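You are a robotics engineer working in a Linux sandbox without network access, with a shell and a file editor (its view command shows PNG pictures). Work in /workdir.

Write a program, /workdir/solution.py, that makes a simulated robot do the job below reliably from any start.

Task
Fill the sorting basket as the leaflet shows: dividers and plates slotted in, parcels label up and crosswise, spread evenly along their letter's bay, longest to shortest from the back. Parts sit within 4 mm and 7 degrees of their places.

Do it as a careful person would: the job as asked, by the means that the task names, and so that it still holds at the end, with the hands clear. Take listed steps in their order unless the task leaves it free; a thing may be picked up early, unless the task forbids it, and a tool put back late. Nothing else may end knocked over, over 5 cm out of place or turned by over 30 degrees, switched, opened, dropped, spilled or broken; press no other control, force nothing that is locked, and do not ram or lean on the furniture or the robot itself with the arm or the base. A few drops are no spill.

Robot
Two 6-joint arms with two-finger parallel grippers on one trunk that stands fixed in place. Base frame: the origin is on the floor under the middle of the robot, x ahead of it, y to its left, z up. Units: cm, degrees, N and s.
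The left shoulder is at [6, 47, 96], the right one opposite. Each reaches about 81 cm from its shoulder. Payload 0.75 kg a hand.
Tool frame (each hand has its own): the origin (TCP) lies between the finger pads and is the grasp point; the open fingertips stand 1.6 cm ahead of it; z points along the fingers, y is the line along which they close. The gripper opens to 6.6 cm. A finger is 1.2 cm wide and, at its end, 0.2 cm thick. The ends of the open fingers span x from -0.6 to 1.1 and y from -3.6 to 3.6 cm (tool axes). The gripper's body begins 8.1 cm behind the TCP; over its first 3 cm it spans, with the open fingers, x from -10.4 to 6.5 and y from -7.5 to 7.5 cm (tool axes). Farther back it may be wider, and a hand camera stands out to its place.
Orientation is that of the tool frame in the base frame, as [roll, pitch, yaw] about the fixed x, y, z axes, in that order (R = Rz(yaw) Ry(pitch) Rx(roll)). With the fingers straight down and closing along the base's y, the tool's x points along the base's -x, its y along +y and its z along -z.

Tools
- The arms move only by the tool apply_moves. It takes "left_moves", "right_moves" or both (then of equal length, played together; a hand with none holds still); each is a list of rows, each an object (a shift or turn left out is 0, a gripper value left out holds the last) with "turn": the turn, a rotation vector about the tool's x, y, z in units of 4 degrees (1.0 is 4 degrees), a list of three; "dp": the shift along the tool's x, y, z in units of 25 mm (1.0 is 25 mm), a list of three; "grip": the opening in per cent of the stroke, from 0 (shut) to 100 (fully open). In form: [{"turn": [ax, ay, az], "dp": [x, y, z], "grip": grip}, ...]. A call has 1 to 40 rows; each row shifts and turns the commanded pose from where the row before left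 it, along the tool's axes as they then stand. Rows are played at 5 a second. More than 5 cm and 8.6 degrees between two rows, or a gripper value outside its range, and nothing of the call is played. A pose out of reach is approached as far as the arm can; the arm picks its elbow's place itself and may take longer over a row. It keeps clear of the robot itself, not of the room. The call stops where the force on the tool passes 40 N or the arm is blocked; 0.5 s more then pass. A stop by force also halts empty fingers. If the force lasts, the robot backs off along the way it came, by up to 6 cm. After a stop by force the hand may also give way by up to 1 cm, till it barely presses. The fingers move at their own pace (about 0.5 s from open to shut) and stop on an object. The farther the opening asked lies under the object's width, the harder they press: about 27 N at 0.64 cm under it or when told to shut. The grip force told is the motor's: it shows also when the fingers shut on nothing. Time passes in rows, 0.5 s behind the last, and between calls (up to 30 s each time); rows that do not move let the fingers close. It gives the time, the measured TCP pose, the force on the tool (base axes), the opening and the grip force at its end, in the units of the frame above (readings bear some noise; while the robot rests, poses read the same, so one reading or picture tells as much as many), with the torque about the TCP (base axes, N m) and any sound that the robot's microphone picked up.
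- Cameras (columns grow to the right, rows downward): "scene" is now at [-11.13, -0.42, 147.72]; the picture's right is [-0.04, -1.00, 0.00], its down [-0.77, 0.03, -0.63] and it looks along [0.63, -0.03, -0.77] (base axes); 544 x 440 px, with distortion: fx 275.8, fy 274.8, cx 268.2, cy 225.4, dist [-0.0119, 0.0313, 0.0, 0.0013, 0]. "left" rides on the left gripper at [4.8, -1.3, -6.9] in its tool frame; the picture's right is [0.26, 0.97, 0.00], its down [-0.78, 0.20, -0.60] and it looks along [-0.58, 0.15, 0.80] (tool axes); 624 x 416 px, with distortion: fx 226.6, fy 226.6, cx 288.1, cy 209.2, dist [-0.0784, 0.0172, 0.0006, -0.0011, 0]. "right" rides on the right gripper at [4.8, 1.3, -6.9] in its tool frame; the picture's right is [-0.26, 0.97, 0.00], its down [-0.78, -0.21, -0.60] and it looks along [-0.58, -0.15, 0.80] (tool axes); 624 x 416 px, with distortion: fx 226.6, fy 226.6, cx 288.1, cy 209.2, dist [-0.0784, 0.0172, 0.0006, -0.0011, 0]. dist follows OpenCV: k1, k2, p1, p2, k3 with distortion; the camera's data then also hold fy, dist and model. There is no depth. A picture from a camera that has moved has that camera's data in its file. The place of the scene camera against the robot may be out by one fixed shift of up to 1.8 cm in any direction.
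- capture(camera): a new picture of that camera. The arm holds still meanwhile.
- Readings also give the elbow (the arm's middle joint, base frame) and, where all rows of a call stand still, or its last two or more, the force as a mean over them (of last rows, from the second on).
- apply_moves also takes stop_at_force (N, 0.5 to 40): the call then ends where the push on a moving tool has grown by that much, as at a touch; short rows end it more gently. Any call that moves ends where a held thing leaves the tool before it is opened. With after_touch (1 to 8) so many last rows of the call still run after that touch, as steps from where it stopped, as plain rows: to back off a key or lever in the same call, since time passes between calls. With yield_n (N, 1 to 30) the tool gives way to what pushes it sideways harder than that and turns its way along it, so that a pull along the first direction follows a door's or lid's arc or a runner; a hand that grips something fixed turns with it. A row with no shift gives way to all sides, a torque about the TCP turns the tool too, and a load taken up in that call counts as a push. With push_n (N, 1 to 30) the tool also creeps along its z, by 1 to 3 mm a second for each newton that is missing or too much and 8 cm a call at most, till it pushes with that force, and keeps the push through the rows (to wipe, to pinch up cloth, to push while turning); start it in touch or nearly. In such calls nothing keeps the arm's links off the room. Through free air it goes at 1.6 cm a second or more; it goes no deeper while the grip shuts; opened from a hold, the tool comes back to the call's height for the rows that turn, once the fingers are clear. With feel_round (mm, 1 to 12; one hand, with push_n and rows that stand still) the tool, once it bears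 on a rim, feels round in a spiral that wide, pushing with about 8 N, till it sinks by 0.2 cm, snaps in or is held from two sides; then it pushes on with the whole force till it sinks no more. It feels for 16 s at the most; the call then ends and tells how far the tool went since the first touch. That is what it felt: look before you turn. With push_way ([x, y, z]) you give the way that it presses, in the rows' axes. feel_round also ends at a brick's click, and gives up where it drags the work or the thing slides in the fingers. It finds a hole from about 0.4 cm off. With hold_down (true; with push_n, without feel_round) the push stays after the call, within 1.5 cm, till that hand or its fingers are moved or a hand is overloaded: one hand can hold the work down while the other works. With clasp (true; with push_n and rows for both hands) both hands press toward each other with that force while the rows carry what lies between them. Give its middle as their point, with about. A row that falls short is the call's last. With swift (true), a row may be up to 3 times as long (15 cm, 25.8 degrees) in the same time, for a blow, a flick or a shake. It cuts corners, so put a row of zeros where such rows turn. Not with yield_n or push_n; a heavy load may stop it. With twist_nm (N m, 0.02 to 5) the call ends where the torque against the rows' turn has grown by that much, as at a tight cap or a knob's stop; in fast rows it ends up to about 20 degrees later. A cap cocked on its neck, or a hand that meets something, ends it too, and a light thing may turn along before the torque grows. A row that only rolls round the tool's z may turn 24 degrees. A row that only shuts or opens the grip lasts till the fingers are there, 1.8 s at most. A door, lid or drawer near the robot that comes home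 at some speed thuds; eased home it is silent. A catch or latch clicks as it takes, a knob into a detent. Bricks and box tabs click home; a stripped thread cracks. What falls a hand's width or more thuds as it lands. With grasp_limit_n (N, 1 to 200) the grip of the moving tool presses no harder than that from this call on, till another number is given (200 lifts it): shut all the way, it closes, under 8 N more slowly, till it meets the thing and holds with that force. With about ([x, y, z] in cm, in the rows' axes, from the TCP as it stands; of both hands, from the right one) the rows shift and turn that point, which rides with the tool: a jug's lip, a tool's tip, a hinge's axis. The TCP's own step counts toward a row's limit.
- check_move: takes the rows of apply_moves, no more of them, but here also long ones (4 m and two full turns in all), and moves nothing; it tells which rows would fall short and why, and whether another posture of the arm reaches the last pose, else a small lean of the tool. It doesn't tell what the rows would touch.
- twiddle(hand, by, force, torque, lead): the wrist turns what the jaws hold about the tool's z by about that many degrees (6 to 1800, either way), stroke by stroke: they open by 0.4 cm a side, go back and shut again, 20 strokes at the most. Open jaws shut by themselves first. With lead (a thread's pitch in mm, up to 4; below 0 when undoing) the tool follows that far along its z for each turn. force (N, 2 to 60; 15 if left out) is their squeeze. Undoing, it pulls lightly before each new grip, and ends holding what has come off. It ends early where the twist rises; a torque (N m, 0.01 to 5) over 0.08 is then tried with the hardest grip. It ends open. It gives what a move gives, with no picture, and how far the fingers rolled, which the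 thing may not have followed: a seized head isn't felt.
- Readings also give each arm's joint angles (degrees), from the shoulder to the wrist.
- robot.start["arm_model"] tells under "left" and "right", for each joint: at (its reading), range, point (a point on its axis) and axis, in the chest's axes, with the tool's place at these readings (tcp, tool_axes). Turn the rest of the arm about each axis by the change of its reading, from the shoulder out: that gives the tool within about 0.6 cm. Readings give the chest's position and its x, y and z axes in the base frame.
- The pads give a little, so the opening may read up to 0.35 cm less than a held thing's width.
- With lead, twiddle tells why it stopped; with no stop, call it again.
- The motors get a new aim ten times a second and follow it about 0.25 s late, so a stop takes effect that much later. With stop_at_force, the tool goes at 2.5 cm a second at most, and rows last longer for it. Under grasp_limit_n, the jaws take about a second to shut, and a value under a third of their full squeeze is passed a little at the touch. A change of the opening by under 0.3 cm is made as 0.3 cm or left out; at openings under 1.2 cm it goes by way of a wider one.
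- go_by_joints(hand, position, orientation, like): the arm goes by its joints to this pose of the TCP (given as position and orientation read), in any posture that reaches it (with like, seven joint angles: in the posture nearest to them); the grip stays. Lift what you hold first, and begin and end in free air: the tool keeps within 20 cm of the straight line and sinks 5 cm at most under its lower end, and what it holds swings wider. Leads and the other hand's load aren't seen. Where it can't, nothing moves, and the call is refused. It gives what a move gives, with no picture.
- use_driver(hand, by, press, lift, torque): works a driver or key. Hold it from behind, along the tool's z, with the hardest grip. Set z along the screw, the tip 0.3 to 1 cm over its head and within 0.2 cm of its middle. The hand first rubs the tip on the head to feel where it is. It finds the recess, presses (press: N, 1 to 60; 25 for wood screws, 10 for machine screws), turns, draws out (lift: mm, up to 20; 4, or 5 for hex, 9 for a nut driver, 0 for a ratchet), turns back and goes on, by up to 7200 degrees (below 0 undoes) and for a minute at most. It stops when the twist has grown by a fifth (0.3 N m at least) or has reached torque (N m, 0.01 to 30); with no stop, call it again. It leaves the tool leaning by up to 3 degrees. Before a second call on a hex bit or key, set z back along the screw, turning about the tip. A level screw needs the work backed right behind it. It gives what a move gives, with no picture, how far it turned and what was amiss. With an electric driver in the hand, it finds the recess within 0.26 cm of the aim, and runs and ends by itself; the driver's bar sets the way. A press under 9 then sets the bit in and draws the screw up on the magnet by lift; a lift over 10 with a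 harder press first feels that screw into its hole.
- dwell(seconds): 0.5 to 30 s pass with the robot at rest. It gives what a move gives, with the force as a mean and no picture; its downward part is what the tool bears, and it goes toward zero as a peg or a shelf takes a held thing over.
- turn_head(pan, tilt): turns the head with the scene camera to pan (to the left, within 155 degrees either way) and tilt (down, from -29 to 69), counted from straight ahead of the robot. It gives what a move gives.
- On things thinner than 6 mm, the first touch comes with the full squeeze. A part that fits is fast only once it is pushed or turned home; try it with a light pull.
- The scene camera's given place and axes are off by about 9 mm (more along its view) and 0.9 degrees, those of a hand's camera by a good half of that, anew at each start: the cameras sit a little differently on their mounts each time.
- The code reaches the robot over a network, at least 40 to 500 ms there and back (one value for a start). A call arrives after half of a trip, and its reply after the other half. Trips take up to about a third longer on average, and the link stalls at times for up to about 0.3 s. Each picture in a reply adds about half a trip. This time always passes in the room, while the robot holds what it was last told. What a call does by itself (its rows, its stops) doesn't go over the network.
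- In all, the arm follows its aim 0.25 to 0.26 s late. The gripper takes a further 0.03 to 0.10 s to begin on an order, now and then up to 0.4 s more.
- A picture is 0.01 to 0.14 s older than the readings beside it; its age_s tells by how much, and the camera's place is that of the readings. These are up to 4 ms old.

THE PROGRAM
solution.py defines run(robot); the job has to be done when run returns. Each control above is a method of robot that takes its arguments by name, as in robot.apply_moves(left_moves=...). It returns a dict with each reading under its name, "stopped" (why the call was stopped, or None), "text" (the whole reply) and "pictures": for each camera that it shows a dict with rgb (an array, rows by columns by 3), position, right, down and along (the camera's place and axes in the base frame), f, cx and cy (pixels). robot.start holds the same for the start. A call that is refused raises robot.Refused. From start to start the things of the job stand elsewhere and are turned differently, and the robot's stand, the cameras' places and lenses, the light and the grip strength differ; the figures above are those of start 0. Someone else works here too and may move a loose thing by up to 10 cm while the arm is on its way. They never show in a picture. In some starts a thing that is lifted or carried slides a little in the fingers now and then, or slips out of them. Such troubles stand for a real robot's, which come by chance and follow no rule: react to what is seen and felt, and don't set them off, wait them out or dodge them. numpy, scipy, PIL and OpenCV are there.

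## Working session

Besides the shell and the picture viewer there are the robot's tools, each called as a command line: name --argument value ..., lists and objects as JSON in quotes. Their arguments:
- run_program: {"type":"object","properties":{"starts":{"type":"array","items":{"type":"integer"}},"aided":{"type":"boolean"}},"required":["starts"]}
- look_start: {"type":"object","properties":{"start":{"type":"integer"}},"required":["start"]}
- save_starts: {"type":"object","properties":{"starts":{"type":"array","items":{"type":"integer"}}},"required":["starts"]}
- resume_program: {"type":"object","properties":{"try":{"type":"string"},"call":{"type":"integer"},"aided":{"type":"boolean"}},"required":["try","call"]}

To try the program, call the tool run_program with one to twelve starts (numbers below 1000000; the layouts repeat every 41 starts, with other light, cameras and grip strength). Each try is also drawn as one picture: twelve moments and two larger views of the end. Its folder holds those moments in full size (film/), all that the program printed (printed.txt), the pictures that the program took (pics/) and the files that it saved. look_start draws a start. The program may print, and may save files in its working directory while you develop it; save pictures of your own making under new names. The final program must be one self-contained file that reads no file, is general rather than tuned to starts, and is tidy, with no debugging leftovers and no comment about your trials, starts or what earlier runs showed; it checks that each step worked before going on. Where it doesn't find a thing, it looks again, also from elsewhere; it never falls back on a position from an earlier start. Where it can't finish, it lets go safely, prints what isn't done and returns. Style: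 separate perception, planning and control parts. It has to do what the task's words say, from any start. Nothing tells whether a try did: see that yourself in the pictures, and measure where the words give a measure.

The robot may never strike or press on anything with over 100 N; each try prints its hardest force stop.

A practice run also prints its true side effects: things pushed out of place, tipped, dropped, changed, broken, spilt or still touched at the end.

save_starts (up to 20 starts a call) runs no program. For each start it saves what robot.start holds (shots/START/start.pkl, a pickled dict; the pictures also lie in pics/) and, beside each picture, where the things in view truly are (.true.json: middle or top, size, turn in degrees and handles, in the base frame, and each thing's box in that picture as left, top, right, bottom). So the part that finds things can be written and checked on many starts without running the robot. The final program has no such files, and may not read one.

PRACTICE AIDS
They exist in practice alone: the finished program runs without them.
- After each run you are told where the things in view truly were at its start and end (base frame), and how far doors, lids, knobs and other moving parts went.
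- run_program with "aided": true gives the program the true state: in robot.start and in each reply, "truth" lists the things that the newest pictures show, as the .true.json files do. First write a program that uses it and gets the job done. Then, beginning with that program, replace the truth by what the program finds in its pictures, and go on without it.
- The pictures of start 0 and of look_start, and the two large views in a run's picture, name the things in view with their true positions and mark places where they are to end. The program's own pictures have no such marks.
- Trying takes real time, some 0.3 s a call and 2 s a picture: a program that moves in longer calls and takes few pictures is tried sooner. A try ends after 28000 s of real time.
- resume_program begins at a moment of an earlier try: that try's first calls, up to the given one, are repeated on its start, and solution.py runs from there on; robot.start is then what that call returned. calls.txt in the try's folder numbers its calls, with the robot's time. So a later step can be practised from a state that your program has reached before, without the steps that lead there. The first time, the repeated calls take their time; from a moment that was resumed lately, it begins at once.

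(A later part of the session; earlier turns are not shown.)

```bash
cd /workdir && awk '/^plate B/{f=1} /^thick/{if(f) exit} f' runs/029_start86/log.txt | grep -v "sinks\|basket" | cut -c1-200 | head -190
```

```text
plate B t=917 real 1054 call 469 v102
slide to [-16.97  -2.22] t=917 real 1060 call 469 v102
    both [ 0.03 -0.06 -0.42] at [-16.8   -1.69   0.32] lead [[0.2, -0.2, -0.3], [-0.1, -0.1, 0.4]] [1.41, 1.38]
    both [-0.    0.01  0.03] at [-16.9   -1.97   0.33] lead [[0.2, -0.1, -0.4], [-0.2, 0.0, 0.4]] [1.41, 1.38]
  RELOCATE t=968 real 1107 call 497 v108
 pick right axis x pad [-0.   0.   1.5] lean 60 tip 0 at [ 74.81 -25.42  78.55]
  v110 confirm moved 0.14 0 truth-est [-0.06 -0.07 -0.04] yaw -1 tilt 0 (est tilt 0)
 put right axis x pad [0.   0.02 1.43] lean 60 tip 0 at [59.66 -0.1  89.8 ]
  v111 grip unseen truth-est [ 0.09 -0.03 -0.67] yaw 1 tilt 3 (est tilt 0)
  tilt 16
  v112 offer unseen truth-est [ 0.04  0.05 -0.62] yaw 1 tilt 16 (est tilt 16)
  peck failed [ 1.48  0.22 -0.59  0.68 15.7   0.38]
  v113 offer unseen truth-est [ 0.07  0.07 -0.58] yaw 1 tilt 16 (est tilt 16)
  peck failed [ 1.42  0.24 -0.63  0.74 15.85  0.44]
  v114 offer unseen truth-est [ 0.1   0.19 -0.49] yaw 1 tilt 17 (est tilt 16)
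  peck failed [ 1.5  -0.16 -1.57 -0.29 16.21 -0.14]
  v115 offer unseen truth-est [ 0.03  0.11 -0.55] yaw 1 tilt 16 (est tilt 16)
  peck failed [ 1.32 -0.05 -1.56 -0.   16.3  -0.11]
  v116 offer unseen truth-est [ 0.04  0.09 -0.44] yaw 1 tilt 17 (est tilt 17)
  peck failed [ 1.61 -0.13 -1.59 -0.07 15.91 -0.41]
  v117 offer unseen truth-est [ 0.02  0.11 -0.6 ] yaw 1 tilt 16 (est tilt 16)
  peck failed [ 1.63 -0.19 -1.54 -0.37 16.   -0.26]
  v118 offer unseen truth-est [ 0.03  0.16 -0.6 ] yaw 1 tilt 16 (est tilt 16)
  peck failed [ 1.64 -0.22 -1.53 -0.04 16.01 -0.28]
  v119 offer unseen truth-est [ 0.04  0.14 -0.6 ] yaw 1 tilt 16 (est tilt 16)
  NOT SEATED [ 0.4   0.72 -0.6  -0.21  0.47 -0.56] left
  v121 offer moved 0.07 2 truth-est [-0.01 -0.05 -0.58] yaw 1 tilt 3 (est tilt 1)
  NOT SEATED [ 0.13  0.62 -0.44 -0.2   0.29 -0.22] left
  v123 offer moved 0.06 2 truth-est [ 0.01 -0.15 -0.56] yaw -0 tilt 5 (est tilt 3)
  peck failed [ 1.38  0.62 -0.61  3.98 16.26 -0.76]
  v124 offer unseen truth-est [ 0.01  0.08 -0.58] yaw -0 tilt 17 (est tilt 16)
  peck failed [ 1.52 -0.17 -1.38  3.38 15.88 -0.45]
  v125 offer unseen truth-est [ 0.08  0.01 -0.61] yaw -1 tilt 17 (est tilt 16)
  peck failed [ 1.55 -0.2  -1.33  3.72 15.83 -0.7 ]
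  EXC Trouble('the plate B does not go in')
  TROUBLE t=1175 real 1353 call 650 v126 NoneType: None

  RELOCATE t=1178 real 1356 call 652 v126
 put right axis x pad [ 0.05 -0.    1.47] lean 60 tip 0 at [59.78 -0.01 89.8 ]
  v128 grip unseen truth-est [ 0.01 -0.12 -0.68] yaw -1 tilt 7 (est tilt 4)
  tilt 16
  v129 offer unseen truth-est [ 0.05  0.08 -0.58] yaw -0 tilt 17 (est tilt 16)
  peck failed [ 1.28  0.12 -0.66  4.09 15.74  0.04]
  v130 offer unseen truth-est [ 0.08 -0.   -0.45] yaw -1 tilt 18 (est tilt 16)
  peck failed [ 1.24 -0.15 -1.57  3.35 16.04 -0.33]
  v131 offer unseen truth-est [ 0.07  0.04 -0.55] yaw -1 tilt 17 (est tilt 16)
  peck failed [ 1.18  0.24 -0.64  4.   16.12 -0.02]
  v132 offer unseen truth-est [ 0.12 -0.03 -0.49] yaw -0 tilt 18 (est tilt 17)
  peck failed [ 1.22 -0.14 -1.35  3.38 15.83 -0.24]
  v133 offer unseen truth-est [ 0.13  0.07 -0.58] yaw -0 tilt 18 (est tilt 17)
  peck failed [ 1.42 -0.15 -1.26  3.56 16.18 -0.3 ]
  v134 offer unseen truth-est [ 0.    0.04 -0.52] yaw -0 tilt 17 (est tilt 17)
  peck failed [ 1.44 -0.14 -1.34  3.55 16.07 -0.62]
  v135 offer unseen truth-est [ 0.09  0.03 -0.52] yaw -0 tilt 18 (est tilt 17)
  NOT SEATED [ 0.01  0.57 -0.    0.39  0.5  -0.37] left
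  v137 offer moved 0.06 4 truth-est [ 0.08 -0.09 -0.47] yaw -1 tilt 7 (est tilt 8)
  peck failed [ 1.16  0.49 -0.65  8.38 15.54 -0.63]
  v138 offer unseen truth-est [ 0.05  0.03 -0.37] yaw -1 tilt 18 (est tilt 18)
  peck failed [ 1.23 -0.31 -0.64  8.4  15.61 -0.42]
  v139 offer unseen truth-est [ 0.11  0.05 -0.39] yaw -1 tilt 18 (est tilt 18)
  peck failed [ 1.3   0.35 -0.66  8.09 15.71 -0.5 ]
  v140 offer unseen truth-est [ 0.03  0.08 -0.23] yaw -1 tilt 18 (est tilt 18)
  peck failed [ 1.33 -0.37 -0.64  8.16 15.76 -0.5 ]
  v141 offer unseen truth-est [ 0.09  0.15 -0.41] yaw -1 tilt 18 (est tilt 18)
  peck failed [ 1.28  0.11 -1.38  7.53 15.85 -1.04]
  EXC Trouble('the plate B does not go in')
  TROUBLE t=1344 real 1550 call 772 v142 NoneType: None

  RELOCATE t=1348 real 1553 call 774 v142
 put right axis x pad [0.03 0.11 1.51] lean 60 tip 0 at [ 74.68 -25.39  78.54]
  v144 grip unseen truth-est [ 0.01 -0.04 -0.48] yaw -1 tilt 6 (est tilt 8)
  NO WATCH
  tilt -12
  v145 grip unseen truth-est [-0.07 -0.19 -0.45] yaw -1 tilt 13 (est tilt 14)
  v146 grip unseen truth-est [-0.13 -0.05 -0.44] yaw -1 tilt 4 (est tilt 8)
  v147 grip unseen truth-est [-0.14 -0.04 -0.44] yaw -1 tilt 5 (est tilt 9)
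  v148 grip unseen truth-est [-0.06 -0.1  -0.51] yaw -1 tilt 4 (est tilt 8)
  v149 grip unseen truth-est [-0.11 -0.03 -0.47] yaw -1 tilt 4 (est tilt 8)
  peck failed [ -1.17   0.18  -1.11   7.74 -12.21   0.68]
  v150 grip unseen truth-est [-0.05 -0.21 -0.42] yaw -1 tilt 12 (est tilt 15)
  peck failed [ -1.43   0.05  -1.11   8.09 -12.28   0.39]
  v151 grip unseen truth-est [-0.11 -0.19 -0.39] yaw -1 tilt 13 (est tilt 15)
  peck failed [ -1.45  -0.1   -1.09   7.78 -12.44   0.76]
  v152 grip unseen truth-est [-0.16 -0.14 -0.46] yaw -1 tilt 12 (est tilt 15)
  peck failed [ -1.35  -0.36  -1.1    7.78 -12.2    0.9 ]
  v153 grip unseen truth-est [-0.19 -0.11 -0.39] yaw -1 tilt 11 (est tilt 15)
  v154 grip unseen truth-est [-0.17 -0.06 -0.46] yaw -1 tilt 0 (est tilt 8)
  v155 grip unseen truth-est [-0.11 -0.07 -0.41] yaw -1 tilt 4 (est tilt 8)
  peck failed [ -1.5    0.34  -1.25   7.82 -12.42   0.64]
  v156 grip unseen truth-est [-0.17 -0.18 -0.39] yaw -0 tilt 12 (est tilt 15)
  peck failed [ -1.49  -0.15  -1.1    8.   -12.47   1.18]
  EXC Trouble('the plate B does not go in')
  TROUBLE t=1518 real 1752 call 888 v157 NoneType: None

  RELOCATE t=1522 real 1755 call 890 v157
 put right axis x pad [0.03 0.11 1.51] lean 60 tip 0 at [ 74.68 -25.39  78.54]
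  v159 grip unseen truth-est [-0.21  0.   -0.44] yaw -0 tilt 1 (est tilt 8)
  NO WATCH
  tilt -12
  v160 grip unseen truth-est [-0.24 -0.14 -0.43] yaw -0 tilt 11 (est tilt 14)
  peck failed [ -1.33  -0.02  -1.12   7.72 -12.2    0.68]
  v161 grip unseen truth-est [-0.39 -0.12 -0.33] yaw -0 tilt 12 (est tilt 15)
  seated [ 0.12  0.12  0.17  0.4  -0.31  0.16] right
  v164 RESULT plate B +2 None 
  SEARCH plate B [ 74.68 -25.39  78.54] t=1592 real 1825 call 932 v165
  SEARCHED [ 74.87 -25.57  77.27 -64.71  64.48 -69.67] truth-est [-0.04  0.02 -0.07] yaw 0 tilt 90 (est tilt 84) t=1605 real 1835 call 938 v168
 pick right axis x pad [-0.   -0.55 -1.8 ] lean 46 tip 0 at [ 74.87 -25.57  77.27]
  v168 confirm moved 0.11 1 truth-est [-0.14 -0.02 -0.07] yaw -1 tilt 90 (est tilt 84)
 pass handover to left at [ 44.   0. 101.]
  v169 grip unseen truth-est [ 0.07 -0.13  0.05] yaw 1 tilt 96 (est tilt 90)
  v170 offer unseen truth-est [ 0.07 -0.13  0.05] yaw 1 tilt 96 (est tilt 90)
 put left axis x pad [ 0.   -0.07  1.57] lean 70 tip 0 at [60.16  0.21 89.8 ]
  v171 grip unseen truth-est [-0.02 -0.17  0.02] yaw -1 tilt 6 (est tilt 0)
  tilt -16
  v172 offer moved 0.09 5 truth-est [-0.01 -0.12  0.01] yaw -0 tilt 17 (est tilt 17)
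  seated [-0.15  0.15  0.02  0.73  0.07  0.17] right
  v175 RESULT plate B +1 [0. 0. 0. 0.] truth-est [-0.07 -0.05  0.  ] yaw 0 tilt 0 (est tilt 0)
slide to [-12.97  -2.17] t=1695 real 1923 call 986 v176
    both [ 0.02 -0.07 -0.6 ] at [-14.18  -2.01  -0.27] lead [[0.4, 0.2, -0.3], [0.1, -0.2, -0.5]] [1.31, 1.41]
    both [-0.01  0.    0.05] at [-13.36  -2.    -0.35] lead [[0.3, 0.1, -0.3], [0.2, -0.3, -0.5]] [1.31, 1.38]
  RELOCATE t=1737 real 1961 call 1015 v182
```

```bash
cd /workdir && sed -n 1,138p src/44_parts.py
```

```text
# ======================================================================================================================
# Perception: finding parts by their labels and by their shapes
# ======================================================================================================================

ON_LEVEL = (0.6, 0.6, 0.03, 0.3, 0.3, 10.0)  # the doubt about a part that rests on a known level
IN_A_SLOT = (0.2, 0.2, 0.03, 0.3, 0.3, 1.0)
AT_A_SLANT = (0.6, 0.6, 0.15, 10.0, 10.0, 10.0)
ANYHOW = (0.6, 0.6, 0.6, 10.0, 10.0, 10.0)
LABEL_MATCH = 0.86  # the least score of a label that is recognised
LEAST_MATCH = {"parcel": (0.4, 0.4), "plate": (0.5, 0.4), "divider": (0.4, 0.25)}  # an outline's score and share seen


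@dataclass(eq=False)
class Zone:
    """Views of what lies round a centre."""
    views: list
    centre: np.ndarray
    radius: float

    def has(self, pose, margin=0.0):
        return np.linalg.norm(pose[:2, 3] - self.centre[:2]) < self.radius + margin


def sheet(half, cell):
    """The points of a level picture that is centred on the origin."""
    x, y = np.meshgrid(*[np.arange(-round(size / cell), round(size / cell) + 1) * cell for size in half])
    return np.dstack([x, y, np.zeros_like(x)])


def scan(picture, cell, template, yaws, noise, most):
    """Where a turned template best correlates with a level picture, as scores with poses in the picture's frame."""
    middle, found = (np.array(picture.shape[::-1]) - 1) / 2, []
    kernel = (template - template.mean()) / template.std() / template.size
    for yaw in yaws:
        turned = cv2.warpAffine(picture, cv2.getRotationMatrix2D(tuple(middle), float(yaw), 1), picture.shape[::-1])
        spread = cv2.blur(turned ** 2, template.shape[::-1]) - cv2.blur(turned, template.shape[::-1]) ** 2
        scores = cv2.filter2D(turned, -1, kernel) / np.sqrt(spread.clip(0) + noise ** 2)
        peaks = np.argwhere((scores == cv2.dilate(scores, np.ones((7, 7)))) & (scores > 0.25))
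        peaks = peaks[(abs(peaks[:, ::-1] - middle) <= middle - np.array(template.shape[::-1]) // 2).all(axis=1)]
        for peak in peaks[np.argsort(-scores[tuple(peaks.T)])[:most]]:
            found.append((scores[tuple(peak)], yaw, (peak[::-1] - middle) * cell))
    best = []
    for score, yaw, place in sorted(found, key=lambda item: -item[0]):
        pose = turn("z", yaw) @ shift(*place)
        if all(np.linalg.norm((pose - kept)[:3, 3]) > 2.0 for _, kept in best):
            best.append((score, pose))
            if len(best) == most:
                break
    return best


@functools.cache
def label_pattern(parcel, blur, cell):
    """Points on the top of a parcel in and round its label, and how bright they look through a blur."""
    half, fine = label_half(parcel), 0.02
    on_paper = apply(turn("z", -parcel.label_skew), sheet(half + 1.5, fine))
    canvas = (abs(on_paper[..., :2]) <= half).all(axis=-1).astype(np.float32)
    middle, scale = (np.array(canvas.shape[::-1]) - 1) / 2, parcel.letter_height / fine
    strokes = [np.round(np.array(stroke) * scale + middle).astype(np.int32) for stroke in LETTERS[parcel.letter]]
    cv2.polylines(canvas, strokes, False, 0, round(0.11 * scale))
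    points = sheet(half + [0.55, 0.2], cell)
    values = sample(cv2.GaussianBlur(canvas, (0, 0), blur / fine), points[..., :2] / fine + middle)
    return points + [0, 0, parcel.size[2] / 2], values


def paleness(view, sigma):
    """Brightness in which paper stands out from all that is coloured."""
    return cv2.GaussianBlur(np.sqrt(view.rgb.min(axis=-1).astype(np.float32)), (0, 0), sigma)


def pixel_size(view, pose):
    return np.linalg.norm(pose[:3, 3] - view.pose[:3, 3]) / view.focal[0]


def spot_labels(view, parcel, pose, radius, yaws, most=1):
    """Scores and poses of the parcel, shifted and turned in the plane of its label, at which its label seems to be."""
    cell = 0.18
    _, values = label_pattern(parcel, 0.16, cell)
    pixels = view.project(apply(pose, sheet([radius + 3.6] * 2, cell) + [0, 0, parcel.size[2] / 2]))
    picture = sample(paleness(view, round(max(0.12 / pixel_size(view, pose), 0.5), 1)), pixels)
    return [(score, pose @ at) for score, at in scan(picture, cell, values, yaws, 0.3, most)]


def detail(pictures, seen, sigma=5.0):
    """What is left of a stack of pictures without shade and gloss, at the pixels that are seen."""
    def nearby(values):
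        return ndimage.gaussian_filter(values * seen, (0, sigma, sigma), mode="constant", truncate=2.5)

    share = nearby(np.ones_like(pictures[:1])) + 1e-6
    fine = pictures - nearby(pictures) / share
    energy = nearby(fine ** 2) / share
    fine = (fine / np.sqrt(energy + 0.3 * energy[:, seen].mean(axis=1)[:, None, None] + 1e-6))[:, seen]
    return (fine - fine.mean(axis=1, keepdims=True)) / (fine.std(axis=1, keepdims=True) + 1e-6)


def fit_label(view, parcel, pose, doubt, frame=np.eye(4)):
    """Moves a parcel until its label matches the view."""
    size, fit = pixel_size(view, pose), Fit(pose, 0.0, 0.0)

    def misfit(poses, blur):
        points, values = label_pattern(parcel, round(float(np.hypot(blur, size)), 2), 0.1)
        pixels = view.project(apply(poses[:, None], points))
        seen = sample(view.free, pixels[0]) > 0.99
        fit.score, fit.seen = 0.0, seen.mean()
        if fit.seen < 0.4:
            return np.zeros((len(poses), 0)), np.zeros(0)
        found, values = detail(sample(paleness(view, round(blur / size, 1)), pixels), seen), detail(values[None], seen)
        fit.score = np.mean(found[0] * values[0])
        return (found - values) / 0.6, np.full(seen.sum(), 0.1)

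    fit.pose = refine(misfit, pose, doubt, frame, (0.2, 0.2, 0.14, 0.14, 0.1, 0.1, 0.1))[0]
    return fit


@functools.lru_cache(maxsize=11)
def tints(view):
    """How green, how warm and how bright each pixel is. The first two do not change with shade."""
    red, green, blue = cv2.split(np.log(smoothed(view, 1.2) + 4))
    return np.dstack([green - (red + blue) / 2, red - blue, (red + green + blue) / 3])


def board_tint(views, world):
    """The tint of the bare board: the most common one on the side of the basket that a hand's views show."""
    x, y = grid(np.arange(-16, 17), SIDE[views[0].hand] * np.arange(24, 43))
    values = []
    for view in views:
        pixels = view.project(apply(world.board, np.column_stack([x, y, np.zeros(len(x))])))
        columns, rows = np.round(pixels[sample(view.free, pixels) > 0.99]).astype(int).T
        values.append(tints(view)[rows, columns])
    values = np.vstack(values)
    hues = values[:, :2] / [0.015, 0.04]
    tint = values[np.argmax(cKDTree(hues).query_ball_point(hues, 1.0, return_length=True))]
    for _ in range(3):
        tint = np.median(values[(abs(values - tint) < [0.025, 0.06, 1.0]).all(axis=1)], axis=0)
    return tint
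```

```bash
cd /workdir && sed -n 164,373p src/44_parts.py; cat src/54_basket_plans.py
```

```text
def spot_shapes(zone, part, lie, world, most):
    """Poses in a zone at which something of the part's colour has its footprint, for one way in which it may lie."""
    cell, extent, middle = 0.3, abs(lie[:3, :3]) @ part.size, shift(*zone.centre[:2])
    places = apply(middle, sheet([zone.radius + extent[:2].max() / 2 + 1] * 2, cell))
    places[..., 2] = world.ground(places)
    heights = (0.5 * extent[2], 0.82 * extent[2]) if is_upright(part, lie) else (0.35 * extent[2], extent[2] - 0.1)
    levels = places + np.multiply.outer(heights, [[[0, 0, 1]]])
    filled, looks = 0.0, 0.05
    for view in zone.views:
        pixels, rays = view.project(levels), levels[1] - view.pose[:3, 3]
        backed = world.on_table(levels[1] - heights[1] * rays / rays[..., 2:].clip(max=-1.0))
        weight = backed * sample(view.free, pixels).min(axis=0) * (25 / np.linalg.norm(rays, axis=-1)) ** 4
        filled, looks = filled + weight * sample(likeness(view, part), pixels).min(axis=0), looks + weight
    footprint = (abs(sheet(extent[:2] / 2 + 1.2, cell)[..., :2]) < extent[:2] / 2 + 0.05).all(axis=-1)
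    picture, template = (cv2.GaussianBlur(np.float32(each), (0, 0), 1.0)
                         for each in (filled / looks * world.on_table(places), footprint))
    spots = scan(picture, cell, template, np.arange(0, 180, min(12, 60 / extent[0])), 0.06, most)
    poses = [middle @ pose for score, pose in spots if score > 0.45]
    return [shift(z=world.ground(pose[:3, 3]) + extent[2] / 2) @ pose @ lie for pose in poses]


def spot_fallen(zone, plate, most):
    """Poses, at any height and slant, at which a plate best covers what has its colour in the views of a zone."""
    def votes(points):
        """How much the points look like the plate in each view: from -1 to 1, and 0 where they do not show."""
        return np.array([sample(view.free * (2 * likeness(view, plate) - 1), view.project(points))
                         for view in zone.views])

    span = np.arange(-zone.radius, zone.radius, 0.4)
    points = np.column_stack(grid(span, span, np.arange(0, 14, 0.4))) + [*zone.centre[:2], TABLE_TOP]
    points = points[votes(points).sum(axis=0) > 1.5]
    if len(points) < 30:
        return []
    densest = points[np.argmax(cKDTree(points).query_ball_point(points, 2.5, return_length=True))]
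    middle = points[np.linalg.norm(points - densest, axis=1) < 4.0].mean(axis=0)
    *offsets, yaw, tilt, spin = grid(*[(-0.6, 0, 0.6)] * 3, range(0, 360, 20), range(0, 91, 15), range(0, 180, 15))
    poses = shift(*middle) @ shift(*offsets) @ turn("z", yaw) @ turn("x", tilt) @ turn("y", spin)
    face = np.column_stack(grid(np.linspace(-0.42, 0.42, 4), (0,), np.linspace(-0.43, 0.43, 5))) * plate.size
    areas = np.array([abs(poses[:, :3, 1] @ unit(middle - view.pose[:3, 3])) + 0.1 for view in zone.views])
    return poses[np.argsort(-(votes(apply(poses, face)).mean(axis=-1) * areas).sum(axis=0))[:most]]


def letter_up(views, pose):
    """Turns the pose of a plate so that its letter is in the upper half and its front is the face nearer to hand."""
    half, lead = np.column_stack(grid(np.linspace(-1.2, 1.2, 13), (0,), np.linspace(0.9, 2.1, 7))), 0.0
    for view in views:
        pixels = view.project(apply(pose @ FLIPS[::2], half))
        upper, lower = sample(tints(view)[..., 2], pixels).std(axis=1)
        lead += (upper - lower) * sample(view.free, pixels).min() * abs(pose[:3, 1] @ unit((pose - view.pose)[:3, 3]))
    pose = pose if lead > 0 or pose[2, 2] > 0.9 else pose @ FLIPS[2]
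    return pose if pose[:3, 1] @ (1, 0, -1) > 0 else pose @ FLIPS[1]


def fit_shape(views, part, pose, relief, doubt=ON_LEVEL):
    """Moves a part at rest until its outline matches the views in which most of it shows."""
    foot = pose[2, 3] - abs(pose[2, :3]) @ part.size / 2
    slotted = is_upright(part, pose) and doubt != ANYHOW
    level = foot + (2.1 if slotted else 6.0 if part.kind == "plate" else 0.7)  # a fallen plate may lie on other things
    outline = apply(pose, box_edges(-part.size / 2, part.size / 2, 1.0))
    shows = [sample(view.free, view.project(outline)).mean() / pixel_size(view, pose) for view in views]
    views = [views[k].down_to(level, relief) for k in np.argsort(shows)[::-1][:3] if shows[k] >= 0.5 * max(shows)]
    evidences = [likeness(view, part) for view in views]
    if part.kind == "divider":  # its outline tells nothing where it merges with its neighbour or with the wall
        views = [view.without(cv2.erode(each, np.ones((11, 11))) > 0.5) for view, each in zip(views, evidences)]
    return fit_outline(views, evidences, shape_of(part), pose, doubt, reaches=(0.9, 0.6, 0.45, 0.45, 0.45),
                       count=120 if part.kind == "divider" else 60, lowest=level if slotted else 0.0)


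def fit_level_label(view, parcel, pose, doubt=ON_LEVEL, loose=AT_A_SLANT, frame=np.eye(4)):
    """Fits a label within the doubt, unless the looser doubt lets it tilt and so explains it clearly better."""
    level = fit_label(view, parcel, pose, doubt, frame)
    if not 0.35 < level.score < 0.93:
        return level
    tilted = fit_label(view, parcel, level.pose, loose, frame)
    return tilted if tilted.score > level.score + 0.035 else level


def find_labelled(zone, parcels, world):
    """The poses of those parcels whose labels show in a zone. Level ones are picked out first."""
    spots, found = [], {}
    for parcel, view in itertools.product(parcels, zone.views):
        level = shift(*zone.centre[:2], BOARD_TOP + parcel.size[2] / 2)
        for score, pose in spot_labels(view, parcel, level, zone.radius, range(0, 360, 15), most=3):
            ray = pose[:3, 3] - view.pose[:3, 3]
            pose = shift(*(ray / ray[2] * (world.ground(pose[:3, 3]) - BOARD_TOP))) @ pose
            if score > 0.68 and world.on_table(pose[:3, 3]) and world.is_free(pose[:3, 3], without=parcels):
                spots += [(parcel, view, each) for each in pose @ FLIPS[:2]]

    def is_open(parcel, view, pose):
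        label, *taken = [view.project(apply(at, [(0, 0, each.size[2] / 2)]))[0]
                         for each, at in [(parcel, pose), *found.items()]]
        return parcel not in found and all(np.hypot(*(label - each)) * pixel_size(view, pose) > 2.0 for each in taken)

    for doubt, least in ((ON_LEVEL, LABEL_MATCH + 0.03), (AT_A_SLANT, LABEL_MATCH)):
        fits = [(parcel, view, fit_label(view, parcel, pose, doubt)) for parcel, view, pose in spots
                if is_open(parcel, view, pose)]
        options = [(fit.score - 0.1 * (1 - fit.seen) - 0.3 * pixel_size(view, fit.pose), parcel, view, fit.pose)
                   for parcel, view, fit in fits if fit.score > least and fit.seen > 0.6]
        for _, parcel, view, pose in sorted(options, key=lambda option: -option[0]):
            if is_open(parcel, view, pose):
                found[parcel] = pose
    return found


def is_filled(views, divider, pose):
    """Whether the upper half of a divider has its colour wherever it shows, so that it is more than an outline."""
    x, z = grid(np.linspace(-0.42, 0.42, 15), (0.0, 0.2, 0.38))
    points = apply(pose, np.column_stack([x, 0 * x, z]) * divider.size)
    seen = [(view, view.project(points)[sample(view.free, view.project(points)) > 0.99]) for view in views]
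    values = np.concatenate([sample(likeness(view, divider), pixels) for view, pixels in seen])
    return values.sum() > 0.9 * len(values)


def shape_guesses(zone, bare, part, world):
    """Poses near which the part may lie in a zone, each with its doubt and with how unusual that way to lie is."""
    lies = [turn("x", 180), turn("x", 90), turn("y", 90)] if part.kind == "parcel" else [np.eye(4), turn("x", 90)]
    for rank, lie in enumerate(lies):
        for pose in spot_shapes(bare, part, lie, world, most=5 if part.kind == "divider" else 3):
            yield pose, ON_LEVEL, 0.1 * min(rank, 1)
    if part.kind == "plate" and part in world.last_seen:
        for pose in spot_fallen(zone, part, most=4):
            yield pose, ANYHOW, 0.12


def shape_options(zone, parts, world):
    """Where in a zone these parts may lie, judged by their outlines: each as a merit, a part and a pose."""
    relief, options = Relief(world), []
    bare = Zone([view.down_to(BASKET_FLOOR + 0.6, relief) for view in zone.views], zone.centre, zone.radius)
    for part in parts:
        for pose, doubt, oddness in shape_guesses(zone, bare, part, world):
            fit = fit_shape(zone.views, part, pose, relief, doubt)
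            score, seen = LEAST_MATCH[part.kind]
            matches = fit.score > score and fit.seen > seen
            solid = part.kind != "divider" or is_filled(bare.views, part, fit.pose)
            if matches and solid and world.is_free(fit.pose[:3, 3]):
                options.append((fit.score + 0.2 * fit.seen - oddness, part, fit.pose))
    return options


def find_parts(zones, parts, world):
    """Enters those of the parts that show in the zones in the world: by their labels, then by their outlines."""
    for zone in zones:
        nearby = [parcel for parcel in PARCELS if (zone.has(world.poses[parcel], 5.0) if parcel in world.poses
                                                   else parcel in parts)]
        world.poses.update(find_labelled(zone, nearby, world))
    for kind in (PLATES, DIVIDERS, PARCELS):
        options = {}
        while missing := [part for part in kind if part in parts and part not in world.poses]:
            options.update({zone: shape_options(zone, missing, world) for zone in zones if zone not in options})
            ranked = [(*option, zone) for zone in zones for option in options[zone] if option[1] in missing]
            if not ranked:
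                break
            _, part, pose, zone = max(ranked, key=lambda option: option[0])
            if part.kind != "parcel":
                pose = letter_up(zone.views, pose) if part.letter else turned_like(pose, world.target(part))
            world.poses[part] = pose
            del options[zone]


def refit_resting(view, part, world):
    """The pose of a part that lies about where it is expected, or None if the view does not show it there."""
    pose = world.poses[part]
    if part.kind != "parcel" or pose[2, 2] < 0.7:
        doubt = IN_A_SLOT if is_upright(part, pose) else ON_LEVEL
        fit = fit_shape([view], part, pose, Relief(world, without=part), doubt)
        return fit.pose if fit.score > 0.4 and fit.score * fit.seen > 0.065 else None
    view = view.down_to(pose[2, 3] + part.size[2] / 2, Relief(world, without=part))
    for start in [pose] + [spot for _, spot in spot_labels(view, part, pose, 1.5, range(-20, 21, 10))]:
        fit = fit_level_label(view, part, start)
        if fit.score > LABEL_MATCH and fit.seen > 0.55:
            return fit.pose
    return None


def refit_held_plate(view, plate, pose, tool, opening, lowest):
    """The pose of a plate that the other hand holds, or None. It swings about the line between the fingers."""
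    if abs(pose[:3, 1] @ unit((pose - view.pose)[:3, 3])) < 0.25:
        return None
    view, pad = view.past_fingers(tool, opening, margin=2), tool @ shift(*PAD)
    wobble = 3.0 if opening > 1 else 1.0  # a plate that is held by its edges may also stand askew
    evidence, shape = likeness(view, plate), apply(inverse(pad) @ pose, shape_of(plate))
    fits = [fit_outline([view], [evidence], shape, pad @ turn("y", swing), (0.2, 0.2, 0.2, wobble, 6.0, wobble),
                        (0.7, 0.5, 0.4, 0.3, 0.3, 0.3), tool, count=80, lowest=lowest) for swing in (0, 12, -12)]
    best = max(fits, key=lambda fit: fit.score - 0.05 * difference(fit.pose, pad)[0]
               - 0.005 * difference(fit.pose, pad)[1])
    return best.pose @ inverse(pad) @ pose if best.score > 0.7 and best.seen > 0.3 else None


def refit_held_parcel(view, part, pose, tool):
    """The pose of a held parcel that may have slid in the fingers, or None if the view does not tell."""
    doubt, loose = (0.5, 0.25, 0.5, 0.3, 0.3, 1.0), (0.5, 0.25, 0.5, 1.0, 10.0, 1.0)
    if np.allclose(view.tool, tool):
        view = view.unmasked()
    facing, best = [each for each in pose @ FLIPS if faces(each, view)], Fit(None, LABEL_MATCH, 1.0)
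    for sunk in (None, 0.0, 0.8, 1.6):
        starts = facing if sunk is None else [
            spot for each in facing
            for _, spot in spot_labels(view, part, each @ shift(z=-sunk), 1.5, range(-20, 21, 10))]
        for fit in (fit_level_label(view, part, start, doubt, loose, tool) for start in starts):
            fit.score += 0.005 * fit.pose[:3, 0] @ pose[:3, 0]
            if fit.seen > 0.55 and fit.score > best.score:
                best = fit
        if best.score > LABEL_MATCH + 0.04:
            break
    return best.pose


def faces(pose, view):
    """Whether the top of a part is turned toward a camera."""
    return pose[:3, 2] @ unit((view.pose - pose)[:3, 3]) > 0.35
# ======================================================================================================================
# Planning: sliding the basket within reach, and feeling for a slot
# ======================================================================================================================

RIM_BACK = 6.0  # how far from the rim a hand waits
# How far the basket may come toward the robot, over the board's edge, and still stand firm while a part is put in.
FARTHEST_SLIDE = {"divider": 15.0, "plate": 17.0, "parcel": 15.0}


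def can_slide(world, goal):
    """Whether the basket gets to the goal without meeting anything on the board."""
    points = np.vstack([apply(pose, box_edges(-half, half, 1.0)) for pose, half in world.boxes() + world.stands
                        if not world.in_basket(pose)])
    local = apply(inverse(blend(world.basket, goal)), points)
    return not (abs(local[..., :2]) < FLOOR_HALF + 1.0 + 0.2 * (local[..., 2:]).clip(0)).all(axis=-1).any()


def working_places(world, kind="parcel"):
    """Places to which the basket may be slid to bring it within reach, the usual one first."""
    x, y = world.home[:2, 3]
    usual = np.array([np.clip(40 - x, -13, 0), np.clip(-3 - y, -2, 2)])
    shifts = np.column_stack(grid(np.clip(usual[0] + [0, -2, -4, 5], -FARTHEST_SLIDE[kind], 0), range(-4, 5, 2)))
    shifts = np.vstack([usual, np.unique(shifts, axis=0)])
    return [place for place in world.home @ shift(*shifts.T) if can_slide(world, place)]


def best_working_place(world, part):
    """The basket's place at which a part is most easily brought into it, with the cost of that."""
    best = np.inf, world.basket
    for place in working_places(world, part.kind):
        trial = world.with_basket(place)
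        planner, pose = Planner(trial, part, trial.target(part)), trial.poses[part]
        cost = 0.0 if planner.drag_from(pose) else planner.from_rest(pose)[1]
        best = min(best, (cost + 0.3 * difference(place, world.basket)[0], place), key=lambda option: option[0])
    return best


def rim_grip(hand, start, goal):
    """A hand's pose in the basket frame for pinching its own half of the front rim at both poses of the basket."""
    y, lean, roll = grid((13.0, 10.0), range(-40, 41, 10), (90, -90))
    grips = shift(RIM_PINCH[0], SIDE[hand] * y, RIM_PINCH[1]) @ turn("x", 180 + lean) @ turn("z", roll) @ shift(*-PAD)
    tools, back = blend(start, goal, 4.0)[:, None] @ grips, shift(z=-RIM_BACK)
    tools = np.concatenate([[start @ grips @ back, start @ grips], tools, tools[-1:] @ back])
    costs = joint_cost(solve_joints(hand, np.swapaxes(tools, 0, 1))) + 0.03 * abs(lean) - 0.2 * y
    costs[(apply(grips, BODY_POINTS[hand])[..., 1] * SIDE[hand]).min(axis=1) < 1.8] = np.inf
    if not np.isfinite(costs.min()):
        raise Trouble(f"the basket's rim is out of the {hand} hand's reach")
    return grips[np.argmin(costs)]


def carried_along(pose, before, after):
    """A level pose as two hands that hold it have moved it, given their tools before and after."""
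    old, new = (apply(np.array(tools), [PAD])[:, 0] @ [1, 1j, 0] for tools in (before, after))
    spin = np.angle((new[1] - new[0]) / (old[1] - old[0]))
    offset = new.mean() - old.mean() * np.exp(1j * spin)
    return flat_pose(offset.real, offset.imag, 0, np.degrees(spin)) @ pose


class Entry:
    """The way of a divider or a plate into its slot.

    A plate is tilted so that one corner leads, well clear of the pocket's end. Once that corner is in, the plate is
    drawn to the pocket's end and squared up, and the pocket's walls guide the rest of it.
    """

    # How deep the leading point is, how far from the slot's end, and the share of the tilt that is left.
    STATIONS = np.array([(-0.5, 0.6, 1), (0.2, 0.6, 1), (0.85, 0.6, 1),
                         (0.85, -0.2, 0.9), (0.9, -0.2, 0.6), (0.95, -0.15, 0.3), (1.0, -0.1, 0)])

    def __init__(self, part, tilt):
        self.tilt, self.lead = tilt, shift(np.sign(tilt) * part.size[0] / 2, 0, -part.size[2] / 2)
        depth, inset, share = self.STATIONS.T
        places = self.lead @ shift(-np.sign(tilt) * inset, 0, SLOT_DEPTH[part.kind] - depth)
        self.leads = places @ turn("y", share * tilt)

    def tools(self, slot, held):
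        """The tool's poses at the stations."""
        tools = slot @ self.leads @ inverse(self.lead) @ held.final_grip
        return shift(*(slot @ self.leads - tools @ inverse(held.grip) @ self.lead)[:, :3, 3].T) @ tools

    @staticmethod
    def best(obstacles, hand, slot, held):
        """The entry with a good tilt for which the hand has reach and room."""
        def cost(entry):
            tools = entry.tools(slot, held)
            room = obstacles.clearance(apply(tools, gripper_points(hand, held.width))).min()
            lever = abs((tools[0] @ shift(*PAD) - slot @ entry.leads[0])[:3, 3] @ slot[:3, 0])
            tightness = 20 * max(0.6 - room, 0) ** 2 if room > LEAST_CLEARANCE else np.inf
            return joint_cost(solve_joints(hand, tools)) + tightness + 0.5 * lever - 0.4 * abs(entry.tilt)

        tilts = (0, 16, -16, 12, -12) if held.part.kind == "plate" else (0,)
        return min((Entry(held.part, tilt) for tilt in tilts), key=cost)


class SlotSearch:
    """Where a slot may truly lie, given the places at which a part did not go in. All in the slot's frame."""

    CATCH, SCATTER = 0.13, 0.17

    def __init__(self, part, tilted):
        self.ends = np.array([(-0.45, 0, 0), (0.45, 0, 0)]) * part.size * (not tilted)
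        self.counts = np.array([part.kind == "plate" and not tilted, 1, 0])  # which errors keep the part out
        across, more = grid(*[np.arange(-0.6, 0.61, 0.05)] * 2)
        if part.kind == "plate":
            self.offsets = shift(more * self.counts[0], across)
        else:
            self.offsets = flat_pose(0, across, 0, np.degrees(more / self.ends[1, 0]))
        self.chances = (1 + (across ** 2 + more ** 2) / 0.3 ** 2) ** -2.5

    def _nearness(self, offset, width):
        gaps = (apply(self.offsets, self.ends) - apply(offset, self.ends)[..., None, :, :]) * self.counts
        return np.exp(-0.5 * (gaps ** 2).sum(axis=-1).max(axis=-1) / width ** 2)

    def failed_at(self, lead):
        self.chances *= 1 - 0.85 * self._nearness(lead, self.CATCH)

    def best_guess(self):
        """The likeliest pose of the slot."""
        return self.offsets[np.argmax(self._nearness(self.offsets, self.SCATTER) @ self.chances)]
```

```bash
cd /workdir && cat src/40_views.py; cat dev/aid.py; ls tmp/*.py | tr '\n' ' '
```

```text
# ======================================================================================================================
# Perception: pictures and outlines
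# ======================================================================================================================

class View:
    """A picture together with the pose of the camera that took it."""

    def __init__(self, picture, hand=None, opening=0.0):
        self.rgb = np.asarray(picture["rgb"])
        self.focal = np.array([picture["f"], picture.get("fy", picture["f"])])
        self.middle = np.array([picture["cx"], picture["cy"]])
        self.lens = np.asarray(picture.get("dist", np.zeros(5)), float)
        axes = Rotation.from_matrix(np.column_stack([picture["right"], picture["down"], picture["along"]]))
        self.told_pose = self.pose = make_pose(axes.as_matrix(), picture["position"])
        self.hand, self.opening = hand, opening
        self.tool = self.joints = None
        self.board_tint = None  # how the board looks to this camera
        self.free = np.ones(self.rgb.shape[:2], np.uint8)

    def __hash__(self):
        return id(self.rgb)

    def __eq__(self, view):
        """Views of one picture share what is computed from its pixels."""
        return self.rgb is view.rgb

    @property
    def matrix(self):
        return np.array([[self.focal[0], 0, self.middle[0]], [0, self.focal[1], self.middle[1]], [0, 0, 1]])

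    def flatten(self, points):
        """Where points of the room fall in an ideal camera of focal length 1."""
        local = apply(inverse(self.pose), points)
        return local[..., :2] / np.maximum(local[..., 2:], 1e-3)

    def project(self, points):
        x, y = np.moveaxis(np.clip(self.flatten(points), -5, 5), -1, 0)
        k1, k2, p1, p2, k3 = self.lens
        r2 = np.minimum(x * x + y * y, 4.0)
        gain = 1 + r2 * (k1 + r2 * (k2 + r2 * k3))
        bent = np.stack([x * gain + 2 * p1 * x * y + p2 * (r2 + 2 * x * x),
                         y * gain + 2 * p2 * x * y + p1 * (r2 + 2 * y * y)], axis=-1)
        return bent * self.focal + self.middle

    def on_level(self, pixels, z):
        """Where the rays through these pixels meet a level plane."""
        flat = cv2.undistortPointsIter(np.asarray(pixels, float).reshape(-1, 1, 2), self.matrix, self.lens, None, None,
                                       (cv2.TERM_CRITERIA_COUNT, 20, 0))[:, 0]
        rays = np.column_stack([flat, np.ones(len(flat))]) @ self.pose[:3, :3].T
        return self.pose[:3, 3] + rays * ((z - self.pose[2, 3]) / np.minimum(rays[:, 2], -1e-3))[:, None]

    def cover(self, points, margin=0):
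        """The pixels that the hull of these points covers."""
        mask = np.zeros(self.free.shape, np.uint8)
        ahead = points[apply(inverse(self.pose), points)[:, 2] > 0.3]
        if len(ahead) > 2:
            hull = cv2.convexHull(np.round(self.project(ahead) * 8).astype(np.int32))
            cv2.fillConvexPoly(mask, hull, 1, shift=3)
            if margin:
                cv2.polylines(mask, [hull], True, 1, thickness=2 * margin, shift=3)
        return mask

    def mask_fingers(self):
        self.free = self.unmasked().past_fingers(self.tool, self.opening, margin=5).free

    def without(self, pixels):
        view = copy.copy(self)
        view.free = self.free * (pixels == 0)
        return view

    def past_fingers(self, tool, opening, margin):
        """This view without the pixels that the fingers of a tool cover."""
        fingers = np.split(apply(tool, finger_points(opening)), 2)
        return self.without(sum(self.cover(finger, margin) for finger in fingers))

    def unmasked(self):
        view = copy.copy(self)
        view.free = np.ones_like(self.free)
        return view

    def down_to(self, level, relief):
        """This view without the pixels whose rays meet something known before they come down to a level."""
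        height, width = self.free.shape
        ends = self.on_level(np.column_stack(grid(np.arange(1, height, 3), np.arange(1, width, 3))[::-1]), level)
        shares = np.arange(0.05, 13, 0.35)[:, None, None] / max(self.pose[2, 3] - level, 1.0)
        rays = ends + shares.clip(0, 1) * (self.pose[:3, 3] - ends)
        hidden = (relief.at(rays) >= rays[..., 2]).any(axis=0).reshape((height + 1) // 3, -1).astype(np.uint8)
        return self.without(cv2.resize(hidden, (width, height), interpolation=cv2.INTER_NEAREST))


def sample(image, pixels):
    """The values of a one-channel image at these pixels, and 0 outside it."""
    flat = pixels.reshape(-1, 2)
    values = ndimage.map_coordinates(image, (flat[:, 1], flat[:, 0]), order=1, output=np.float32)
    return values.reshape(pixels.shape[:-1])


@functools.lru_cache(maxsize=4)
def smoothed(view, sigma):
    return cv2.GaussianBlur(view.rgb.astype(np.float32), (0, 0), sigma)


def redness(view, sigma=0.8):
    """About 1 on the basket and 0 on everything else."""
    red, green, blue = cv2.split(smoothed(view, sigma))
    return np.clip(((red - green) / (red + green + 8) - 0.12) / 0.16, 0, 1) * (blue < red)


def outline_samples(view, points, count):
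    """Points of the room that lie evenly round the outline of a hull, with the outward directions in the picture."""
    flat = view.flatten(points)
    order = cv2.convexHull((flat * 1000).astype(np.float32), returnPoints=False)[:, 0]
    order = np.r_[order, order[0]]
    along = np.r_[0, np.cumsum(np.linalg.norm(np.diff(flat[order], axis=0), axis=1) + 1e-9)]
    stations = (np.arange(count) + 0.5) / count * along[-1]
    here, ahead = (np.column_stack([np.interp(stations + lead, along, axis) for axis in points[order].T])
                   for lead in (0, along[-1] * 1e-4))
    tangent = unit(view.project(ahead) - view.project(here) + 1e-12)
    return here, np.column_stack([tangent[:, 1], -tangent[:, 0]])


def find_edges(view, evidence, points, reach, count):
    """Looks across a hull's outline for the step in the evidence. Gives points, normals, edge pixels and contrasts."""
    here, normals = outline_samples(view, points, count)
    pixels = view.project(here)
    scale = view.focal[0] / np.linalg.norm(here - view.pose[:3, 3], axis=1)
    offsets = np.maximum(reach * scale, 3.0)[:, None] * np.linspace(-1, 1, 25)
    lines = pixels[:, None] + offsets[..., None] * normals[:, None]
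    seen = sample(view.free, lines) > 0.99
    values = np.where(seen, sample(evidence, lines) - 0.5, 0)
    step = np.argmax(np.cumsum(values, axis=1) - 0.002 * abs(np.arange(25) - 12), axis=1).clip(0, 23)
    rows, inside = np.arange(count), np.arange(25) <= step[:, None]
    before, after = values[rows, step], values[rows, step + 1]
    share = np.clip(before / np.maximum(before - after, 1e-6), 0, 1)
    found = offsets[rows, step] + share * (offsets[:, 1] - offsets[:, 0])
    contrast = np.minimum((values * inside).sum(1) / (step + 1), -(values * ~inside).sum(1) / (24 - step)) * 2
    visible = seen[:, 8:17].all(axis=1)
    contrast = np.where(seen[rows, step] & seen[rows, step + 1] & (step > 0) & (step < 23), contrast.clip(0, 1), 0)
    return here[visible], normals[visible], (pixels + found[:, None] * normals)[visible], contrast[visible]


@dataclass
class Fit:
    pose: np.ndarray
    score: float  # 1 for a perfect match
    seen: float  # the share that is visible


def refine(misfit, pose, doubt, frame, stages):
    """Moves a pose until its misfit is least, stage by stage. Gives the pose and the last gaps and weights.

    The doubt tells how far it may plausibly shift along and turn about the axes of the frame. For a stack of poses the
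    misfit gives the gaps of each, in units beyond which a gap is an outlier, and the weights of the gaps.
    """
    centre = make_pose(frame[:3, :3], pose[:3, 3])
    doubt, change = np.asarray(doubt, float), np.zeros(6)
    nudge = np.diag(np.minimum(1.0, np.repeat([0.02, 0.3], 3) / doubt))

    def moved(vector):
        return centre @ from_vector(vector * doubt) @ inverse(centre) @ pose

    for stage in stages:
        gaps, weights = misfit(np.array([moved(change + vector) for vector in (np.zeros(6), *nudge)]), stage)
        slope, step = (gaps[0] - gaps[1:]).T / np.diag(nudge), np.zeros(6)
        for _ in range(4):
            robust = weights / (1 + (gaps[0] - slope @ step) ** 2)
            step = np.linalg.solve((slope.T * robust) @ slope + np.eye(6), (slope.T * robust) @ gaps[0] - change)
        change = change + step
    return moved(change), gaps[0] - slope @ step, weights


def fit_outline(views, evidences, shape, pose, doubt, reaches=(1.0, 0.6, 0.4, 0.3, 0.3), frame=np.eye(4), count=60,
                lowest=0.0):
    """Moves a convex shape until its outline, from the lowest level up, lies on the evidence's edges in all views."""
    def misfit(poses, reach):
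        gaps, weights = [], []
        for view, evidence in zip(views, evidences):
            found = find_edges(view, evidence, apply(poses[0], shape), reach, count)
            here, normals, edges, contrast = (each[found[0][:, 2] > lowest] for each in found)
            size = np.linalg.norm(here - view.pose[:3, 3], axis=1) / view.focal[0]
            gap = ((edges - view.project(apply(poses @ inverse(poses[0]), here))) * normals).sum(axis=-1) * size
            gaps.append(gap / (0.4 * reach))
            weights.append(contrast * (0.2 * reach) ** 2 / (0.12 ** 2 + size ** 2))
        return np.hstack(gaps), np.concatenate(weights)

    pose, gaps, weights = refine(misfit, pose, doubt, frame, reaches)
    whole = sum((outline_samples(view, apply(pose, shape), count)[0][:, 2] > lowest).sum() for view in views)
    on_edge = (weights > 0) * np.exp(-(gaps * 0.4 * reaches[-1] / 0.2) ** 2)
    return Fit(pose, on_edge.mean() if len(gaps) else 0.0, len(gaps) / max(whole, 1))



# ---- dev: truth helpers
BY_NAME={p.name:p for p in PARTS};BY_NAME.update({'blue letter plate':PLATES[0],'green letter plate':PLATES[2],'yellow letter plate':PLATES[1]})
def true_pose(t):
    if 'divider' in t['name']: return flat_pose(*t['centre'],wrap(t['yaw']+90,180))
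    return flat_pose(*t['centre'],t['yaw'])@turn('x',180 if t.get('tilt',0)>135 else 0)
def true_world(things,b=None):
    things=list(things)
    for t in things:
        if t['name']=='sorting basket': b=t['centre'][:2]
    w=World(flat_pose(*b,BASKET_FLOOR,0))
    D=sorted([t for t in things if 'divider' in t['name']],key=lambda t:-t['centre'][1])
    for p,t in list(zip(DIVIDERS,D))+[(BY_NAME[t['name']],t) for t in things if t['name'] in BY_NAME]:
        w.poses[p]=true_pose(t)
        if p.kind!='parcel': w.stands+=stands_of(p,w.poses[p])
    return w
def gauge(home,b): return home@inverse(flat_pose(b[0],b[1],BASKET_FLOOR,0))
def guarded(f):
    def run(robot):
        try: f(robot)
        except Exception: LOG(traceback.format_exc()[-1500:])
    return run
def seed_world(S,w):
    T=S.truth;b=T['sorting basket']['centre'][:2];S.G=gauge(w.home,b);tw=true_world(T.values(),b)
    w.poses={p:S.G@q for p,q in tw.poses.items()};w.stands=[(S.G@q,h) for q,h in tw.stands]
def truth_for(S,part,near):
    c=[t for t in S.truth.values() if (BY_NAME.get(t['name']) is part) or (part.kind=='divider' and 'divider' in t['name'])]
    if not c: return None
    return min(c,key=lambda t:np.linalg.norm(apply(S.G,[t['centre']])[0]-near[:3,3]))
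def truth_error(S,part,pose,fresh=True):
    t=truth_for(S,part,pose)
    if t is None or (fresh and not any(t is x for x in S.last.get('truth',[]))): return 'unseen'
    p=S.G@true_pose(t)
    return 'truth-est %s yaw %.0f tilt %s (est tilt %.0f)'%((p-pose)[:3,3],wrap(yaw_of(p)-yaw_of(pose)),t.get('tilt'),np.degrees(np.arccos(np.clip(pose[2,2],-1,1))))
class TrueEyes:
    def __init__(s,rig,S): s.rig,s.S=rig,S
    def floor(s,v):
        w=s.rig.world;f=sight_floor(v,w.basket,1.5)
        if f is None: return 'no floor'
        B=v.pose@inverse(f.camera);mid=shift(*f.middle);e=to_vector(inverse(w.basket@mid)@B@mid)
        if f.holes>80 and abs(e[:2]).max()<.4: w.move_basket(w.basket@mid@flat_pose(e[0],e[1],0,e[5])@inverse(mid))
        return 'floor %d lead %.0f %s'%(f.holes,f.lead,e)
    def confirm(s,part,hand):
        s.S.tag='confirm '+part.name;v=s.rig.picture(hand);w=s.rig.world
        p=s.S.G@true_pose(truth_for(s.S,part,w.poses[part]))
        if abs(wrap(yaw_of(p)-yaw_of(w.poses[part])))>150: p=p@turn('z',180)
        w.poses[part]=p;return p
    def check_grip(s,hand):
        h=s.rig.held[hand];s.S.tag='grip '+h.part.name;v=s.rig.picture(hand)
        LOG('  v%d grip'%(s.S.n-1),truth_error(s.S,h.part,v.tool@inverse(h.grip)),s.floor(v))
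    def check_offer(s,giver):
        h=s.rig.held[giver];s.S.tag='offer '+h.part.name;v=s.rig.picture(other(giver))
        LOG('  v%d offer'%(s.S.n-1),truth_error(s.S,h.part,s.rig.arms[giver].tool@inverse(h.grip)))
    def result(s,part,hand):
        s.S.tag='result '+part.name;s.rig.open(hand);v=s.rig.picture(hand);f=s.floor(v);w=s.rig.world
        LOG('  v%d RESULT'%(s.S.n-1),truth_error(s.S,part,w.poses[part]),f)
def describe(st):
    if isinstance(st,Handover): return 'handover to %s at %s'%(st.hand,st.pose[:3,3])
    G=st.pose@st.grip
    return '%s axis %s pad %s lean %.0f tip %.0f at %s'%(st.hand,'xyz'[np.argmax(abs(st.grip[:3,1]))],apply(st.grip,[PAD])[0],np.degrees(np.arccos(np.clip(-G[2,2],-1,1))),difference(G,st.tool)[1],st.pose[:3,3])
tmp/a.py tmp/a1.py tmp/a2.py tmp/a3.py tmp/a4.py tmp/a5.py tmp/a6.py tmp/a7.py tmp/a8.py tmp/all.py tmp/b.py tmp/b2.py tmp/b3.py tmp/c.py tmp/c2.py tmp/cl1.py tmp/cl2.py tmp/cl3.py tmp/cl4.py tmp/cl5.py tmp/cl6.py tmp/d.py tmp/dr.py tmp/dr2.py tmp/e.py tmp/e1.py tmp/ed1.py tmp/f.py tmp/fv.py tmp/fv2.py tmp/fv3.py tmp/fv4.py tmp/g.py tmp/g1.py tmp/g2.py tmp/h.py tmp/i.py tmp/j.py tmp/k.py tmp/l.py tmp/lab.py tmp/lab2.py tmp/lab3.py tmp/lab4.py tmp/lf.py tmp/lf2.py tmp/lf3.py tmp/lip.py tmp/m.py tmp/mem.py tmp/n.py tmp/p1.py tmp/pb.py tmp/ps.py tmp/pt.py tmp/q.py tmp/s1.py tmp/s2.py tmp/s31.py tmp/sc.py tmp/sc2.py tmp/sc3.py tmp/setup.py tmp/st.py tmp/sv.py tmp/sv2.py tmp/sv3.py tmp/sv4.py tmp/sv5.py tmp/sv6.py tmp/sv7.py tmp/sv8.py tmp/sv9.py tmp/tr.py tmp/unused.py tmp/v.py tmp/w2.py tmp/wt.py 
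```

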